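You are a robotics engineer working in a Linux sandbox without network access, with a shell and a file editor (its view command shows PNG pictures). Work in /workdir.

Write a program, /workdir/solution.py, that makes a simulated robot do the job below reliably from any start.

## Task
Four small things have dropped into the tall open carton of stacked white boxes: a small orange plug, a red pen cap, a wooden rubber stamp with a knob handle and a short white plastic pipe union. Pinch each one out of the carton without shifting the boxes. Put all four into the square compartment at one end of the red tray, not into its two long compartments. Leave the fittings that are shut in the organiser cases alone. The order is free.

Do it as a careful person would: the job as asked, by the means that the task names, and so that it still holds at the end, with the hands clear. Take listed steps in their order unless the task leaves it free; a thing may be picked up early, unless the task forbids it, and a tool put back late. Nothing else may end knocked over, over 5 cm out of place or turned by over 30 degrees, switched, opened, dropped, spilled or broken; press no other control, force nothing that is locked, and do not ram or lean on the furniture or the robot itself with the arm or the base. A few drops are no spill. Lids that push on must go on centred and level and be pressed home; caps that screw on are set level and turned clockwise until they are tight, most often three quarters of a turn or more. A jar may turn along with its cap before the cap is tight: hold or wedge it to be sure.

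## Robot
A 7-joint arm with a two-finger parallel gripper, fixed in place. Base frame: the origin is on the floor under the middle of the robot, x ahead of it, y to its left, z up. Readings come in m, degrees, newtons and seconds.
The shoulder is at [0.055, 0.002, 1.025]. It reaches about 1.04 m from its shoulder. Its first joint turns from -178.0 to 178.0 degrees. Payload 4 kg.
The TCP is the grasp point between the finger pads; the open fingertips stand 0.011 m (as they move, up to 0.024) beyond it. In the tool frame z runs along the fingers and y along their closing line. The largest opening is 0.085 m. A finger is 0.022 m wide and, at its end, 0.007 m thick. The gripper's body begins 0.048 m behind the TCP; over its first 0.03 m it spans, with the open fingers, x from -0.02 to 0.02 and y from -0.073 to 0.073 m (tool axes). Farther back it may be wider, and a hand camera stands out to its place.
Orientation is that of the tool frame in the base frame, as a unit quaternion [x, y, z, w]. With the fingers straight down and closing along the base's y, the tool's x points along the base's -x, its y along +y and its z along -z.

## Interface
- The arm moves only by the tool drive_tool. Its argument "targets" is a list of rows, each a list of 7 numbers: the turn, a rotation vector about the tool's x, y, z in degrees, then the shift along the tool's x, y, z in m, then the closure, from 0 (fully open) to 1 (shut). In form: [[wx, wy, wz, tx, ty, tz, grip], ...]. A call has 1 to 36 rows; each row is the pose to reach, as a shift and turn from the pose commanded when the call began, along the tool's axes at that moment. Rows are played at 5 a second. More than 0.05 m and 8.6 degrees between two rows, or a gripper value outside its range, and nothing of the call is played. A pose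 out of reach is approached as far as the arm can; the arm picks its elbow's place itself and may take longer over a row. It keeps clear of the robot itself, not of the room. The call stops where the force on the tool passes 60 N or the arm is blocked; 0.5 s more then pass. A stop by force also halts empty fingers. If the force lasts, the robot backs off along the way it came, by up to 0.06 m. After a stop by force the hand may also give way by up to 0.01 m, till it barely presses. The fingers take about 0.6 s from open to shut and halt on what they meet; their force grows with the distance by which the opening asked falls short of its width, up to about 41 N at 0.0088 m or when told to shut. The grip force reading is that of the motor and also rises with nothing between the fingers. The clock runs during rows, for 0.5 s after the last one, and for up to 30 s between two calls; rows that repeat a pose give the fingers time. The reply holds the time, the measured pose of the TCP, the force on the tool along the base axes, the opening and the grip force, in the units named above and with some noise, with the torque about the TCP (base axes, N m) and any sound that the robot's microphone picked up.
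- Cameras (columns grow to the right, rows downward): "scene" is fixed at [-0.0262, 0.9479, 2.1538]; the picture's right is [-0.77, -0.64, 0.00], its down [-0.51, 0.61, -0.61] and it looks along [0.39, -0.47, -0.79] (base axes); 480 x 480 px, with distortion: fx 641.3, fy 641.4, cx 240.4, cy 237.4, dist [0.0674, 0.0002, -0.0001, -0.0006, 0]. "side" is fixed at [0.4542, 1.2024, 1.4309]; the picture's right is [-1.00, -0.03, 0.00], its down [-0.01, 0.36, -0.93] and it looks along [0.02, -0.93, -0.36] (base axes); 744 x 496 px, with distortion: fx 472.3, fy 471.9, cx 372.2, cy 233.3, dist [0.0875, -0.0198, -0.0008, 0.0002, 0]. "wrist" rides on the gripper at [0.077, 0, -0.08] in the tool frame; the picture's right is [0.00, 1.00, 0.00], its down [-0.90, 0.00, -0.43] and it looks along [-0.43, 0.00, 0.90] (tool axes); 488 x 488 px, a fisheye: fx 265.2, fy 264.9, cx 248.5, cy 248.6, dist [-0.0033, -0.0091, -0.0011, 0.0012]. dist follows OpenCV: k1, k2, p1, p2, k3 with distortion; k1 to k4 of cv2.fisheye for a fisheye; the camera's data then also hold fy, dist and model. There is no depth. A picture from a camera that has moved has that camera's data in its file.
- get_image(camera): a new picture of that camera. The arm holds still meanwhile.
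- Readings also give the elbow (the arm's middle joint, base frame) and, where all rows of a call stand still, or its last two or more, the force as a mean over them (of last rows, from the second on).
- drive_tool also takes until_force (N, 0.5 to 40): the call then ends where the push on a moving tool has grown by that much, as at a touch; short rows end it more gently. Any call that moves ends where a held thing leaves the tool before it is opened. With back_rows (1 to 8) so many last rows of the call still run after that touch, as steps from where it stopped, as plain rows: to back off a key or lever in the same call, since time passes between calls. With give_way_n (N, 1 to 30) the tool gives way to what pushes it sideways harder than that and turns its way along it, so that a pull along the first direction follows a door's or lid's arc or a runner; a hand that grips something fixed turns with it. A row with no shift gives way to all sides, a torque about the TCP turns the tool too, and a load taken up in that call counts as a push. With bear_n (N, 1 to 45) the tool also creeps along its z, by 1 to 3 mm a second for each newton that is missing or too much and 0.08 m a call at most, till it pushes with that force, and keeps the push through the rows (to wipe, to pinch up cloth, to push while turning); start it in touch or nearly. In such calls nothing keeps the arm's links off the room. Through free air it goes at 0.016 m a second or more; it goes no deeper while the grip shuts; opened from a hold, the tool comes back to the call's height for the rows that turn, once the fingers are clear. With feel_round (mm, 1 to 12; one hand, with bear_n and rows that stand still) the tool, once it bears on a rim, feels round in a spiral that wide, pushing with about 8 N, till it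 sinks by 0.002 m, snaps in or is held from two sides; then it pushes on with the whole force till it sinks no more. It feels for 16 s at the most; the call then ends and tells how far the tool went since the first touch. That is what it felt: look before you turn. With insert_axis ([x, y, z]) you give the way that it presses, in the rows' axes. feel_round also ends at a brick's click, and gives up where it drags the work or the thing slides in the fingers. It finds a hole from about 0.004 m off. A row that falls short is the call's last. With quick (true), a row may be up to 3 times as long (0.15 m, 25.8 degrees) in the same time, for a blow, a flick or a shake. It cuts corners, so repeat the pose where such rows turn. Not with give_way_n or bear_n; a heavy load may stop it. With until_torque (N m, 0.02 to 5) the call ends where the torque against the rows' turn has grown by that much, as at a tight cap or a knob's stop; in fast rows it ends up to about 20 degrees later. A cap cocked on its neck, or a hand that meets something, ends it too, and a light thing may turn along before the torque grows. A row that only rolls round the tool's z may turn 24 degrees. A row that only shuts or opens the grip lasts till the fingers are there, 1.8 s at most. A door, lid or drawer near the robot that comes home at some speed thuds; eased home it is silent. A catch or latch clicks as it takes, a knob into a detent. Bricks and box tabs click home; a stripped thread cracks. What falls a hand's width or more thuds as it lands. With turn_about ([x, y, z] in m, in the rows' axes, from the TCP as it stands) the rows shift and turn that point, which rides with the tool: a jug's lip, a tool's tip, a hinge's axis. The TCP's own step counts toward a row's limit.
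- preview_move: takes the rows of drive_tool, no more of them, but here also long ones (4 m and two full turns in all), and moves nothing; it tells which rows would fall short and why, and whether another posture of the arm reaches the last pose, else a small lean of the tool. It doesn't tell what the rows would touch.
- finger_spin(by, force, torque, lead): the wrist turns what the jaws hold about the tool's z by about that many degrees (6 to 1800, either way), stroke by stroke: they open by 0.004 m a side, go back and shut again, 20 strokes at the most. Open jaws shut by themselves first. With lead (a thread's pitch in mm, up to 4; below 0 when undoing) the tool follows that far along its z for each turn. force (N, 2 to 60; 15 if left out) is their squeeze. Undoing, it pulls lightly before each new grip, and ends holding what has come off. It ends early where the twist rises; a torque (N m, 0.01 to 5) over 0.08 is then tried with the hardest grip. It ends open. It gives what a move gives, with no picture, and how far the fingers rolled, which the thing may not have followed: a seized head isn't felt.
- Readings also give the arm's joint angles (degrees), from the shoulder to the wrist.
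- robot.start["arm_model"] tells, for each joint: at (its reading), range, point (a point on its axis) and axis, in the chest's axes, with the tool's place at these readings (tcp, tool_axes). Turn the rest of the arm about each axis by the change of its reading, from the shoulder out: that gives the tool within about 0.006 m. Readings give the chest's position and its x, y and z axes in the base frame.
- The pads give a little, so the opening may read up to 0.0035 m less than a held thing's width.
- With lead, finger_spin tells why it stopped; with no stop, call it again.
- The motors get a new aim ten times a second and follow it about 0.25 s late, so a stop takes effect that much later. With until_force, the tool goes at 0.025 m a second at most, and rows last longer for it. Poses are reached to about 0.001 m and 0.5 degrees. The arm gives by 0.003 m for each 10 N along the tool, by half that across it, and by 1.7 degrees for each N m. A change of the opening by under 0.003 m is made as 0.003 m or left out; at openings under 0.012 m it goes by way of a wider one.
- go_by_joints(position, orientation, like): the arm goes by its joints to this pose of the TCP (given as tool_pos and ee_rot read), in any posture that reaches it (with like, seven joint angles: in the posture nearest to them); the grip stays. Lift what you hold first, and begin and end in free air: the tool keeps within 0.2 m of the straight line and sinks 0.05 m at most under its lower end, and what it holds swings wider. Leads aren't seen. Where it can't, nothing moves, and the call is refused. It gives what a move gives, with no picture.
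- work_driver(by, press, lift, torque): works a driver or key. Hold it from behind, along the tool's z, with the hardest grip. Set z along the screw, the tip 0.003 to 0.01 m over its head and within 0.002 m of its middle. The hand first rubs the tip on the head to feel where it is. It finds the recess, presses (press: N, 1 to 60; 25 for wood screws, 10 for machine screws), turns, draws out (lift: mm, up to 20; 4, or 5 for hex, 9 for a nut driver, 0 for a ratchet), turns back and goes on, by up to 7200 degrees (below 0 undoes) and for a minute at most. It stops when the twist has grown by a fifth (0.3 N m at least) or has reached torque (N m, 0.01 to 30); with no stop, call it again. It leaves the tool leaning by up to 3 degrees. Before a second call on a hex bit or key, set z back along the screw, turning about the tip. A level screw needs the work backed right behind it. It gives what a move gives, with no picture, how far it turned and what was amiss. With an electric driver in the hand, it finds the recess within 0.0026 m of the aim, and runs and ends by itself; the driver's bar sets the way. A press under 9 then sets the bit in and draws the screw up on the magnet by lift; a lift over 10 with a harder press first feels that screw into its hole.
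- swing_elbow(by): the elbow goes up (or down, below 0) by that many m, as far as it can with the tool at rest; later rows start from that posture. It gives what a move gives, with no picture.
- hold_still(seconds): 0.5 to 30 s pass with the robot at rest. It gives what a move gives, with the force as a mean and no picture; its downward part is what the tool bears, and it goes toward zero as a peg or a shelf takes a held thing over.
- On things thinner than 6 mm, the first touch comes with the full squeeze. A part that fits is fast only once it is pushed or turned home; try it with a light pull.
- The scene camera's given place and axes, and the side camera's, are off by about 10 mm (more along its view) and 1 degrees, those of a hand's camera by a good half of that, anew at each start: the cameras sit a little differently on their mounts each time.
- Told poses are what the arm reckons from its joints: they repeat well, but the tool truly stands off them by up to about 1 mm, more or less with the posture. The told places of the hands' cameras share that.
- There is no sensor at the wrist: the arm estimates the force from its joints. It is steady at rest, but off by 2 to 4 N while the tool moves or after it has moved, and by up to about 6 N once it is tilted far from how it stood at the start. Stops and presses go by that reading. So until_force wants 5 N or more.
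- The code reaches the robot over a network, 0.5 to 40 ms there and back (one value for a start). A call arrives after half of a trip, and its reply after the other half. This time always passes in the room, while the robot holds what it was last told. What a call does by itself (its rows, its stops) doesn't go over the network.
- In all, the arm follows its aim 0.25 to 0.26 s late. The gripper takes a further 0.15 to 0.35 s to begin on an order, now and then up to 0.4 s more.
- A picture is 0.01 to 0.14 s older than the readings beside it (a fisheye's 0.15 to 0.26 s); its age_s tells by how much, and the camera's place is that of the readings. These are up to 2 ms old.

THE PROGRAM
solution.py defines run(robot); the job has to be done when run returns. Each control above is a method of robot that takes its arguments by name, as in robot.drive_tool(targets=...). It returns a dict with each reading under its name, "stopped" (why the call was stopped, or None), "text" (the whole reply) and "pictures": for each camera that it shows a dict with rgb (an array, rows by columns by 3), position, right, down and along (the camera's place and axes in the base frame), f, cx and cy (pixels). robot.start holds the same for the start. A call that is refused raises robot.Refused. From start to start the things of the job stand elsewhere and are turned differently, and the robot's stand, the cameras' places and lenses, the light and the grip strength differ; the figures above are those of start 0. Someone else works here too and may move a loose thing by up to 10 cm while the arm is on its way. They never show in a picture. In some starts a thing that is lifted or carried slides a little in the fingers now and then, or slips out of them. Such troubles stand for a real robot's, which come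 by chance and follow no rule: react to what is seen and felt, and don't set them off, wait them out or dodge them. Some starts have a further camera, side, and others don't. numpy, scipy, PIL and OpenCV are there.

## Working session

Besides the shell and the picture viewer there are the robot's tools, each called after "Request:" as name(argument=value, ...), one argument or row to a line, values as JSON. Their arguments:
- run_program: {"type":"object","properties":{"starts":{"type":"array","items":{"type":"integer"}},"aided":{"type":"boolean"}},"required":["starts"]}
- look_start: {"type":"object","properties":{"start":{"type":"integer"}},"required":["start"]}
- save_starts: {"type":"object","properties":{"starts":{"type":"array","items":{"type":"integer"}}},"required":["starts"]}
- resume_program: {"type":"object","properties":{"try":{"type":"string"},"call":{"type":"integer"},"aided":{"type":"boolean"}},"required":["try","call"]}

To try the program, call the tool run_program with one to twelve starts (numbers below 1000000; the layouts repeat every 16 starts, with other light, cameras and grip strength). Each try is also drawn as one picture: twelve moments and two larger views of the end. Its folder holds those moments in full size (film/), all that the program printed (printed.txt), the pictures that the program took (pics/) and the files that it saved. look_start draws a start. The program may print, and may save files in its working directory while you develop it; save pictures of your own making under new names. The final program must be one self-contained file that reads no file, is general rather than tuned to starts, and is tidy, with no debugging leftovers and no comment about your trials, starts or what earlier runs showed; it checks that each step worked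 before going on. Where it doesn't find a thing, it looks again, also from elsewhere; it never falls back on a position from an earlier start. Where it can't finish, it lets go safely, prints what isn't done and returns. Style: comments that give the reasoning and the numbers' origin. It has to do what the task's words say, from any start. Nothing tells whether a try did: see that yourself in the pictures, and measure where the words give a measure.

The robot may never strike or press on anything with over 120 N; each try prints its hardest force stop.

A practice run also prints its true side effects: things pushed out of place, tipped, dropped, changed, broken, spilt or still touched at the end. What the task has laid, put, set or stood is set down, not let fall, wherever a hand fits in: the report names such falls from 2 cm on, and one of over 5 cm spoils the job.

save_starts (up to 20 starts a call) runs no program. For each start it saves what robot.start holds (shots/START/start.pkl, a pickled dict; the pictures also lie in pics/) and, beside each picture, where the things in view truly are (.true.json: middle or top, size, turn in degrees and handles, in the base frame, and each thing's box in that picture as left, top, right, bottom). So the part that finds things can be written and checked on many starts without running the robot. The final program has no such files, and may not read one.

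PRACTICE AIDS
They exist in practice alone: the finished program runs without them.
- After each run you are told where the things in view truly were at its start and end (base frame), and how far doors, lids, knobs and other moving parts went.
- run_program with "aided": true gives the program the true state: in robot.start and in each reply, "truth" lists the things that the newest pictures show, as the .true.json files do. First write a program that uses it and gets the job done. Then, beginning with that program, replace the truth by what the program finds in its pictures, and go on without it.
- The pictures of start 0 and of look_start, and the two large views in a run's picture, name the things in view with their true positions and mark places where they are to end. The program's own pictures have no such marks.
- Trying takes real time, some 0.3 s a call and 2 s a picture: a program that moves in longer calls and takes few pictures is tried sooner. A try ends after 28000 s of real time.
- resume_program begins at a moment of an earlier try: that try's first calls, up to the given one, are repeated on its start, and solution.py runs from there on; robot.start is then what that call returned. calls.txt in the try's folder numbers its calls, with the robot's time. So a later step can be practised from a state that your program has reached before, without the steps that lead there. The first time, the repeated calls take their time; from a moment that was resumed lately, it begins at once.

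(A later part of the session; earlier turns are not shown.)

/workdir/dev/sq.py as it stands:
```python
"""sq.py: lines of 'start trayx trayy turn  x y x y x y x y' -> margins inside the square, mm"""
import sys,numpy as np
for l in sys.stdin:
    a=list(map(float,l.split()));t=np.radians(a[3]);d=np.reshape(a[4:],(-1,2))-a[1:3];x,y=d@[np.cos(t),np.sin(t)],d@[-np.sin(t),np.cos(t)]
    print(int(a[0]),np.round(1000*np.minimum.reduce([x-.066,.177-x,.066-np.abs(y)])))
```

Request:
run_program(
  starts=[48201,731554,9046,260339,555020,87437,999002],
)

```text
start 48201: the program ran to its end; ended at 331 s after 159 calls; force stops 0; side effects: none; picture: runs/031_start48201/film.png
truly, at the start (base frame, m): pipe plug middle [0.354, -0.566, 1.163], turned 135.0 degrees; parts tray middle [0.587, -0.346, 0.926], turned 135.0 degrees; rubber stamp middle [0.271, -0.419, 1.192], turned 166.0 degrees; marker cap middle [0.307, -0.471, 1.174], turned 135.0 degrees; pipe union middle [0.241, -0.702, 1.196], turned -38.0 degrees; front tall carton flap middle [0.394, -0.439, 1.117], turned to 243.5 degrees (shut 0.0, open 190.0)
truly, at the end (base frame, m): pipe plug middle [0.484, -0.242, 0.896], turned 127.0 degrees; parts tray middle [0.587, -0.346, 0.926], turned 135.0 degrees; rubber stamp middle [0.527, -0.239, 0.925], turned -68.0 degrees; marker cap middle [0.467, -0.259, 0.895], turned 67.0 degrees; pipe union middle [0.501, -0.293, 0.926], turned -36.0 degrees; front tall carton flap middle [0.394, -0.439, 1.117], turned to 243.6 degrees (shut 0.0, open 190.0); right taped organiser latch middle [0.749, -0.582, 0.969], turned to -0.0 degrees (shut 0.0, open 75.0); right flat organiser latch middle [0.749, -0.552, 0.892], turned to -0.0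 degrees (shut 0.0, open 75.0); hose kit box middle [0.242, -0.485, 1.108], turned 130.0 degrees; hose kit box middle [0.326, -0.585, 1.108], turned 130.0 degrees
truly, parts that move: front tall carton flap turns from 0 (shut) to 190 (open) degrees: 243.5 at the start, 243.5 to 243.6 on the way, 243.6 at the end; right tall carton flap turns from 0 (shut) to 190 (open) degrees: 262 at the start, 262 to 262 on the way, 262 at the end; left tall carton flap turns from 0 (shut) to 190 (open) degrees: 256 at the start, 256 to 256 on the way, 256 at the end; back tall carton flap turns from 0 (shut) to 190 (open) degrees: 262 at the start, 262 to 262 on the way, 262 at the end; right grey organiser latch turns from 0 (shut) to 75 (open) degrees: -0 at the start, -0 to -0 on the way, -0 at the end; right taped organiser latch turns from 0 (shut) to 75 (open) degrees: -0 at the start, -0 to -0 on the way, -0 at the end; right flat organiser latch turns from 0 (shut) to 75 (open) degrees: -0 at the start, -0 to -0 on the way, -0 at the end
the red pen cap slipped; looking again
All four things are in the square compartment.

start 731554: the program ran to its end; ended at 297 s after 150 calls; force stops 0; side effects: none; picture: runs/031_start731554/film.png
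truly, at the start (base frame, m): pipe plug middle [0.65, -0.15, 1.163], turned -180.0 degrees; parts tray middle [0.642, 0.165, 0.926], turned -4.0 degrees; rubber stamp middle [0.494, -0.116, 1.192], turned -173.0 degrees; marker cap middle [0.55, -0.116, 1.174], turned -180.0 degrees; pipe union middle [0.672, -0.314, 1.196], turned -50.0 degrees; front tall carton flap middle [0.59, -0.032, 1.117], turned to 243.5 degrees (shut 0.0, open 190.0); hose kit box middle [0.515, -0.172, 1.108], turned 175.0 degrees; hose kit box middle [0.644, -0.183, 1.108], turned 175.0 degrees; right tall carton flap middle [0.424, -0.269, 1.117], turned to 262.0 degrees (shut 0.0, open 190.0); relay box middle [0.516, -0.27, 1.176], turned -176.0 degrees; diode box middle [0.503, -0.286, 1.212], turned -174.0 degrees; level sender box middle [0.577, -0.296, 1.177], turned -171.0 degrees; tall carton middle [0.57, -0.282, 1.035], turned -180.0 degrees
truly, at the end (base frame, m): pipe plug middle [0.795, 0.148, 0.896], turned -180.0 degrees; parts tray middle [0.642, 0.165, 0.926], turned -4.0 degrees; rubber stamp middle [0.748, 0.126, 0.925], turned 154.0 degrees; marker cap middle [0.75, 0.162, 0.907], turned -152.0 degrees; pipe union middle [0.777, 0.19, 0.926], turned 14.0 degrees; front tall carton flap middle [0.59, -0.032, 1.117], turned to 243.6 degrees (shut 0.0, open 190.0); right taped organiser latch middle [0.941, 0.118, 0.969], turned to -0.0 degrees (shut 0.0, open 75.0); hose kit box middle [0.644, -0.183, 1.108], turned 175.0 degrees; hose barb middle [0.943, -0.008, 0.926], turned -161.0 degrees; drain plug middle [0.934, -0.06, 0.926], turned -163.0 degrees; right flat organiser latch middle [0.92, 0.139, 0.892], turned to -0.0 degrees (shut 0.0, open 75.0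); hex nut middle [0.906, -0.057, 0.87], turned -178.0 degrees; hose kit box middle [0.515, -0.172, 1.108], turned 175.0 degrees; right scuffed organiser latch middle [0.945, -0.216, 1.05], turned to -0.0 degrees (shut 0.0, open 75.0); hose barb middle [0.889, -0.129, 0.874], turned -170.0 degrees; right grey organiser latch middle [0.949, -0.228, 1.15], turned to -0.0 degrees (shut 0.0, open 75.0)
truly, parts that move: front tall carton flap turns from 0 (shut) to 190 (open) degrees: 243.5 at the start, 243.5 to 243.6 on the way, 243.6 at the end; right tall carton flap turns from 0 (shut) to 190 (open) degrees: 262 at the start, 262 to 262 on the way, 262 at the end; left tall carton flap turns from 0 (shut) to 190 (open) degrees: 256 at the start, 256 to 256 on the way, 256 at the end; back tall carton flap turns from 0 (shut) to 190 (open) degrees: 262 at the start, 262 to 262 on the way, 262 at the end; right grey organiser latch turns from 0 (shut) to 75 (open) degrees: -0 at the start, -0 to -0 on the way, -0 at the end; right scuffed organiser latch turns from 0 (shut) to 75 (open) degrees: -0 at the start, -0 to -0 on the way, -0 at the end; right taped organiser latch turns from 0 (shut) to 75 (open) degrees: -0 at the start, -0 to -0 on the way, -0 at the end; right flat organiser latch turns from 0 (shut) to 75 (open) degrees: -0 at the start, -0 to -0 on the way, -0 at the end
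All four things are in the square compartment.

start 9046: the program ran to its end; ended at 382 s after 182 calls; force stops 0; side effects: none; picture: runs/031_start9046/film.png
truly, at the start (base frame, m): pipe plug middle [0.636, 0.354, 1.163], turned -135.0 degrees; parts tray middle [0.424, 0.525, 0.926], turned -118.0 degrees; rubber stamp middle [0.491, 0.28, 1.192], turned 116.0 degrees; marker cap middle [0.542, 0.307, 1.174], turned -135.0 degrees; pipe union middle [0.736, 0.292, 1.193], turned 8.0 degrees; right tall carton flap middle [0.561, 0.11, 1.117], turned to 262.0 degrees (shut 0.0, open 190.0); hose kit box middle [0.556, 0.243, 1.108], turned -140.0 degrees; diode box middle [0.629, 0.154, 1.212], turned -129.0 degrees; relay box middle [0.626, 0.174, 1.176], turned -131.0 degrees; hose kit box middle [0.691, 0.081, 1.11], turned -140.0 degrees; breaker box middle [0.721, 0.052, 1.171], turned -140.0 degrees; level sender box middle [0.688, 0.199, 1.177], turned -126.0 degrees; lamp box middle [0.739, 0.063, 1.202], turned -53.0 degrees; tall carton middle [0.673, 0.204, 1.035], turned -135.0 degrees; solenoid box middle [0.699, 0.209, 1.218], turned -122.0 degrees; front tall carton flap middle [0.51, 0.394, 1.117], turned to 243.5 degrees (shut 0.0, open 190.0)
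truly, at the end (base frame, m): pipe plug middle [0.378, 0.384, 0.896], turned -177.0 degrees; parts tray middle [0.424, 0.525, 0.926], turned -118.0 degrees; rubber stamp middle [0.327, 0.428, 0.925], turned -118.0 degrees; marker cap middle [0.372, 0.448, 0.907], turned -91.0 degrees; pipe union middle [0.404, 0.413, 0.926], turned -30.0 degrees; front tall carton flap middle [0.51, 0.394, 1.117], turned to 243.6 degrees (shut 0.0, open 190.0); hose kit box middle [0.656, 0.326, 1.108], turned -140.0 degrees; hose kit box middle [0.556, 0.243, 1.108], turned -140.0 degrees; relay box middle [0.626, 0.174, 1.176], turned -131.0 degrees; level sender box middle [0.688, 0.199, 1.177], turned -126.0 degrees; right taped organiser latch middle [0.653, 0.749, 0.969], turned to -0.0 degrees (shut 0.0, open 75.0); tall carton middle [0.673, 0.204, 1.035], turned -135.0 degrees; solenoid box middle [0.699, 0.209, 1.218], turned -122.0 degrees; diode box middle [0.629, 0.154, 1.212], turned -129.0 degrees; right tall carton flap middle [0.561, 0.11, 1.117], turned to 262.0 degrees (shut 0.0, open 190.0); left tall carton flap middle [0.792, 0.303, 1.114], turned to 256.1 degrees (shut 0.0, open 190.0)
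truly, parts that move: right tall carton flap turns from 0 (shut) to 190 (open) degrees: 262 at the start, 262 to 262 on the way, 262 at the end; front tall carton flap turns from 0 (shut) to 190 (open) degrees: 243.5 at the start, 243.5 to 243.6 on the way, 243.6 at the end; back tall carton flap turns from 0 (shut) to 190 (open) degrees: 262 at the start, 262 to 262 on the way, 262 at the end; left tall carton flap turns from 0 (shut) to 190 (open) degrees: 256 at the start, 256 to 256.1 on the way, 256.1 at the end; right taped organiser latch turns from 0 (shut) to 75 (open) degrees: -0 at the start, -0 to -0 on the way, -0 at the end; right flat organiser latch turns from 0 (shut) to 75 (open) degrees: -0 at the start, -0 to -0 on the way, -0 at the end
the rubber stamp slipped; looking again
All four things are in the square compartment.

start 260339: the program ran to its end; ended at 396 s after 201 calls; force stops 0; side effects: none; picture: runs/031_start260339/film.png
truly, at the start (base frame, m): pipe plug middle [0.672, 0.318, 1.163], turned -135.0 degrees; parts tray middle [0.453, 0.552, 0.926], turned -135.0 degrees; rubber stamp middle [0.548, 0.209, 1.192], turned -45.0 degrees; marker cap middle [0.577, 0.271, 1.174], turned -135.0 degrees; pipe union middle [0.798, 0.218, 1.196], turned -37.0 degrees; right tall carton flap middle [0.596, 0.075, 1.117], turned to 262.0 degrees (shut 0.0, open 190.0); hose kit box middle [0.591, 0.207, 1.108], turned -140.0 degrees; relay box middle [0.662, 0.138, 1.176], turned -131.0 degrees; diode box middle [0.664, 0.118, 1.212], turned -129.0 degrees; hose kit box middle [0.726, 0.046, 1.11], turned -140.0 degrees; breaker box middle [0.757, 0.017, 1.171], turned -140.0 degrees; level sender box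 middle [0.723, 0.164, 1.177], turned -126.0 degrees; tall carton middle [0.709, 0.168, 1.035], turned -135.0 degrees; lamp box middle [0.774, 0.028, 1.202], turned -53.0 degrees; front tall carton flap middle [0.545, 0.359, 1.117], turned to 243.5 degrees (shut 0.0, open 190.0); solenoid box middle [0.735, 0.173, 1.218], turned -122.0 degrees
truly, at the end (base frame, m): pipe plug middle [0.384, 0.461, 0.896], turned -11.0 degrees; parts tray middle [0.453, 0.552, 0.926], turned -135.0 degrees; rubber stamp middle [0.366, 0.429, 0.925], turned -21.0 degrees; marker cap middle [0.393, 0.492, 0.907], turned -102.0 degrees; pipe union middle [0.35, 0.49, 0.926], turned 24.0 degrees; front tall carton flap middle [0.546, 0.359, 1.117], turned to 243.7 degrees (shut 0.0, open 190.0); right taped organiser latch middle [0.688, 0.714, 0.969], turned to -0.0 degrees (shut 0.0, open 75.0); right flat organiser latch middle [0.658, 0.713, 0.892], turned to -0.0 degrees (shut 0.0, open 75.0); hose kit box middle [0.591, 0.207, 1.108], turned -140.0 degrees; hose kit box middle [0.691, 0.291, 1.108], turned -140.0 degrees
truly, parts that move: right tall carton flap turns from 0 (shut) to 190 (open) degrees: 262 at the start, 262 to 262 on the way, 262 at the end; front tall carton flap turns from 0 (shut) to 190 (open) degrees: 243.5 at the start, 243.5 to 243.7 on the way, 243.7 at the end; left tall carton flap turns from 0 (shut) to 190 (open) degrees: 256 at the start, 256 to 256.1 on the way, 256.1 at the end; back tall carton flap turns from 0 (shut) to 190 (open) degrees: 262 at the start, 262 to 262 on the way, 262 at the end; right taped organiser latch turns from 0 (shut) to 75 (open) degrees: -0 at the start, -0 to -0 on the way, -0 at the end; right flat organiser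 latch turns from 0 (shut) to 75 (open) degrees: -0 at the start, -0 to -0 on the way, -0 at the end
the orange plug slipped; looking again
the pipe union slipped; looking again
the pipe union slipped; looking again
All four things are in the square compartment.

start 555020: the program ran to its end; ended at 318 s after 161 calls; force stops 0; side effects: none; picture: runs/031_start555020/film.png
truly, at the start (base frame, m): pipe plug middle [0.7, -0.2, 1.163], turned -180.0 degrees; parts tray middle [0.71, 0.12, 0.926], turned 180.0 degrees; rubber stamp middle [0.535, -0.19, 1.192], turned -90.0 degrees; marker cap middle [0.6, -0.166, 1.174], turned -180.0 degrees; pipe union middle [0.726, -0.303, 1.193], turned 163.0 degrees; front tall carton flap middle [0.64, -0.082, 1.117], turned to 243.5 degrees (shut 0.0, open 190.0); hose kit box middle [0.565, -0.222, 1.108], turned 175.0 degrees; hose kit box middle [0.694, -0.233, 1.108], turned 175.0 degrees; right tall carton flap middle [0.474, -0.319, 1.117], turned to 262.0 degrees (shut 0.0, open 190.0); relay box middle [0.566, -0.32, 1.176], turned -176.0 degrees
truly, at the end (base frame, m): pipe plug middle [0.589, 0.12, 0.896], turned -129.0 degrees; parts tray middle [0.71, 0.12, 0.926], turned 180.0 degrees; rubber stamp middle [0.603, 0.086, 0.925], turned 10.0 degrees; marker cap middle [0.618, 0.13, 0.907], turned -156.0 degrees; pipe union middle [0.598, 0.161, 0.926], turned -91.0 degrees; front tall carton flap middle [0.639, -0.082, 1.117], turned to 243.6 degrees (shut 0.0, open 190.0); hose kit box middle [0.694, -0.233, 1.108], turned 175.0 degrees; hose kit box middle [0.565, -0.222, 1.108], turned 175.0 degrees; right taped organiser latch middle [0.991, 0.068, 0.969], turned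 to -0.0 degrees (shut 0.0, open 75.0); right flat organiser latch middle [0.97, 0.089, 0.892], turned to -0.0 degrees (shut 0.0, open 75.0); relay box middle [0.566, -0.32, 1.176], turned -176.0 degrees; hose barb middle [0.993, -0.058, 0.926], turned -161.0 degrees; level sender box middle [0.627, -0.346, 1.177], turned -171.0 degrees; drain plug middle [0.984, -0.11, 0.926], turned -163.0 degrees; tall carton middle [0.62, -0.332, 1.035], turned 180.0 degrees; solenoid box middle [0.642, -0.347, 1.218], turned -167.0 degrees
truly, parts that move: front tall carton flap turns from 0 (shut) to 190 (open) degrees: 243.5 at the start, 243.5 to 243.6 on the way, 243.6 at the end; right tall carton flap turns from 0 (shut) to 190 (open) degrees: 262 at the start, 262 to 262 on the way, 262 at the end; left tall carton flap turns from 0 (shut) to 190 (open) degrees: 256 at the start, 256 to 256.1 on the way, 256.1 at the end; back tall carton flap turns from 0 (shut) to 190 (open) degrees: 262 at the start, 262 to 262 on the way, 262 at the end; right taped organiser latch turns from 0 (shut) to 75 (open) degrees: -0 at the start, -0 to -0 on the way, -0 at the end; right flat organiser latch turns from 0 (shut) to 75 (open) degrees: -0 at the start, -0 to -0 on the way, -0 at the end; right grey organiser latch turns from 0 (shut) to 75 (open) degrees: -0 at the start, -0 to -0 on the way, -0 at the end
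the pipe union has gone from its place; looking again
All four things are in the square compartment.

start 87437: the program ran to its end; ended at 372 s after 186 calls; force stops 0; side effects: none; picture: runs/031_start87437/film.png
truly, at the start (base frame, m): pipe plug middle [0.636, 0.354, 1.163], turned -135.0 degrees; parts tray middle [0.434, 0.535, 0.926], turned 58.0 degrees; rubber stamp middle [0.498, 0.264, 1.192], turned 112.0 degrees; marker cap middle [0.542, 0.307, 1.174], turned -135.0 degrees; pipe union middle [0.716, 0.317, 1.193], turned -59.0 degrees; right tall carton flap middle [0.561, 0.11, 1.117], turned to 262.0 degrees (shut 0.0, open 190.0); hose kit box middle [0.556, 0.243, 1.108], turned -140.0 degrees; relay box middle [0.626, 0.174, 1.176], turned -131.0 degrees; diode box middle [0.629, 0.154, 1.212], turned -129.0 degrees; hose kit box middle [0.691, 0.081, 1.11], turned -140.0 degrees; breaker box middle [0.721, 0.052, 1.171], turned -140.0 degrees; level sender box middle [0.688, 0.199, 1.177], turned -126.0 degrees; tall carton middle [0.673, 0.204, 1.035], turned -135.0 degrees; lamp box middle [0.739, 0.063, 1.202], turned -53.0 degrees; solenoid box middle [0.699, 0.209, 1.218], turned -122.0 degrees; front tall carton flap middle [0.51, 0.394, 1.117], turned to 243.5 degrees (shut 0.0, open 190.0)
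truly, at the end (base frame, m): pipe plug middle [0.523, 0.64, 0.896], turned -149.0 degrees; parts tray middle [0.433, 0.533, 0.926], turned 58.0 degrees; rubber stamp middle [0.51, 0.601, 0.925], turned 7.0 degrees; marker cap middle [0.49, 0.626, 0.907], turned -112.0 degrees; pipe union middle [0.493, 0.669, 0.926], turned -15.0 degrees; front tall carton flap middle [0.51, 0.394, 1.117], turned to 243.6 degrees (shut 0.0, open 190.0); hose kit box middle [0.656, 0.326, 1.108], turned -140.0 degrees; right taped organiser latch middle [0.653, 0.749, 0.969], turned to -0.0 degrees (shut 0.0, open 75.0); hose barb middle [0.743, 0.662, 0.926], turned -116.0 degrees; right flat organiser latch middle [0.623, 0.749, 0.892], turned to -0.0 degrees (shut 0.0, open 75.0); hose kit box middle [0.556, 0.242, 1.108], turned -140.0 degrees; drain plug middle [0.773, 0.618, 0.926], turned -118.0 degrees; hex nut middle [0.751, 0.601, 0.87], turned -133.0 degrees; left tall carton flap middle [0.792, 0.303, 1.114], turned to 256.0 degrees (shut 0.0, open 190.0); hose barb middle [0.79, 0.537, 0.874], turned -125.0 degrees; right slim organiser latch middle [0.852, 0.483, 0.962], turned to -0.0 degrees (shut 0.0, open 75.0)
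truly, parts that move: right tall carton flap turns from 0 (shut) to 190 (open) degrees: 262 at the start, 262 to 262 on the way, 262 at the end; front tall carton flap turns from 0 (shut) to 190 (open) degrees: 243.5 at the start, 243.5 to 243.6 on the way, 243.6 at the end; back tall carton flap turns from 0 (shut) to 190 (open) degrees: 262 at the start, 262 to 262 on the way, 262 at the end; left tall carton flap turns from 0 (shut) to 190 (open) degrees: 256 at the start, 256 to 256 on the way, 256 at the end; right grey organiser latch turns from 0 (shut) to 75 (open) degrees: -0 at the start, -0 to -0 on the way, -0 at the end; right taped organiser latch turns from 0 (shut) to 75 (open) degrees: -0 at the start, -0 to -0 on the way, -0 at the end; right flat organiser latch turns from 0 (shut) to 75 (open) degrees: -0 at the start, -0 to -0 on the way, -0 at the end; taped organiser lid turns from 0 (shut) to 115 (open) degrees: 2.3 at the start, 2.3 to 2.3 on the way, 2.3 at the end
the pipe union has gone from its place; looking again
All four things are in the square compartment.

start 999002: the program ran to its end; ended at 311 s after 149 calls; force stops 0; side effects: none; picture: runs/031_start999002/film.png
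truly, at the start (base frame, m): pipe plug middle [0.636, 0.354, 1.163], turned -135.0 degrees; parts tray middle [0.436, 0.529, 0.926], turned -145.0 degrees; rubber stamp middle [0.513, 0.244, 1.192], turned -45.0 degrees; marker cap middle [0.542, 0.307, 1.174], turned -135.0 degrees; pipe union middle [0.729, 0.293, 1.193], turned -63.0 degrees; right tall carton flap middle [0.561, 0.11, 1.117], turned to 262.0 degrees (shut 0.0, open 190.0); hose kit box middle [0.556, 0.242, 1.108], turned -140.0 degrees; diode box middle [0.629, 0.154, 1.212], turned -129.0 degrees; relay box middle [0.626, 0.174, 1.176], turned -131.0 degrees; hose kit box middle [0.691, 0.081, 1.11], turned -140.0 degrees; breaker box middle [0.721, 0.052, 1.171], turned -140.0 degrees; level sender box middle [0.688, 0.199, 1.177], turned -126.0 degrees; lamp box middle [0.739, 0.063, 1.202], turned -53.0 degrees; tall carton middle [0.673, 0.204, 1.035], turned -135.0 degrees; solenoid box middle [0.699, 0.209, 1.218], turned -122.0 degrees; front tall carton flap middle [0.51, 0.394, 1.117], turned to 243.5 degrees (shut 0.0, open 190.0)
truly, at the end (base frame, m): pipe plug middle [0.363, 0.476, 0.896], turned -131.0 degrees; parts tray middle [0.436, 0.529, 0.926], turned -145.0 degrees; rubber stamp middle [0.303, 0.485, 0.925], turned 34.0 degrees; marker cap middle [0.329, 0.459, 0.907], turned -117.0 degrees; pipe union middle [0.36, 0.431, 0.926], turned -162.0 degrees; front tall carton flap middle [0.51, 0.394, 1.117], turned to 243.6 degrees (shut 0.0, open 190.0); hose kit box middle [0.556, 0.243, 1.108], turned -140.0 degrees; hose kit box middle [0.656, 0.326, 1.108], turned -140.0 degrees; right taped organiser latch middle [0.653, 0.749, 0.969], turned to -0.0 degrees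 (shut 0.0, open 75.0); right flat organiser latch middle [0.623, 0.749, 0.892], turned to -0.0 degrees (shut 0.0, open 75.0)
truly, parts that move: right tall carton flap turns from 0 (shut) to 190 (open) degrees: 262 at the start, 262 to 262 on the way, 262 at the end; front tall carton flap turns from 0 (shut) to 190 (open) degrees: 243.5 at the start, 243.5 to 243.6 on the way, 243.6 at the end; back tall carton flap turns from 0 (shut) to 190 (open) degrees: 262 at the start, 262 to 262 on the way, 262 at the end; left tall carton flap turns from 0 (shut) to 190 (open) degrees: 256 at the start, 256 to 256 on the way, 256 at the end; right taped organiser latch turns from 0 (shut) to 75 (open) degrees: -0 at the start, -0 to -0 on the way, -0 at the end; right flat organiser latch turns from 0 (shut) to 75 (open) degrees: -0 at the start, -0 to -0 on the way, -0 at the end
All four things are in the square compartment.
```

```bash
cd /workdir && python dev/sq.py <<'E'
48201 0.587 -0.346 135 0.484 -0.242 0.527 -0.239 0.467 -0.259 0.501 -0.293
731554 0.642 0.165 -4 0.795 0.148 0.748 0.126 0.75 0.162 0.777 0.19
9046 0.424 0.525 -118 0.378 0.384 0.327 0.428 0.372 0.448 0.404 0.413
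260339 0.453 0.552 -135 0.384 0.461 0.366 0.429 0.393 0.492 0.35 0.49
555020 0.71 0.12 180 0.589 0.12 0.603 0.086 0.618 0.13 0.598 0.161
87437 0.433 0.533 58 0.523 0.64 0.51 0.601 0.49 0.626 0.493 0.669
999002 0.436 0.529 -145 0.363 0.476 0.303 0.485 0.329 0.459 0.36 0.431
E
grep -n -iE "stop|left the|thud" runs/031_start260339/calls.txt | head -20; head -3 runs/031_start260339/calls.txt; ls runs/031_start260339
```

```text
48201 [31. 33. 31. 32.]
731554 [23. 34. 42. 32.]
9046 [31. 26. 26. 31.]
260339 [47. 29. 19. 37.]
555020 [55. 32. 26. 25.]
87437 [39. 32. 43. 30.]
999002 [24. 26. 49. 29.]
1 0.0 s get_image
2 1.4 s drive_tool
3 5.3 s drive_tool
calls.txt
film
film.png
pics
printed.txt
solution.py
```

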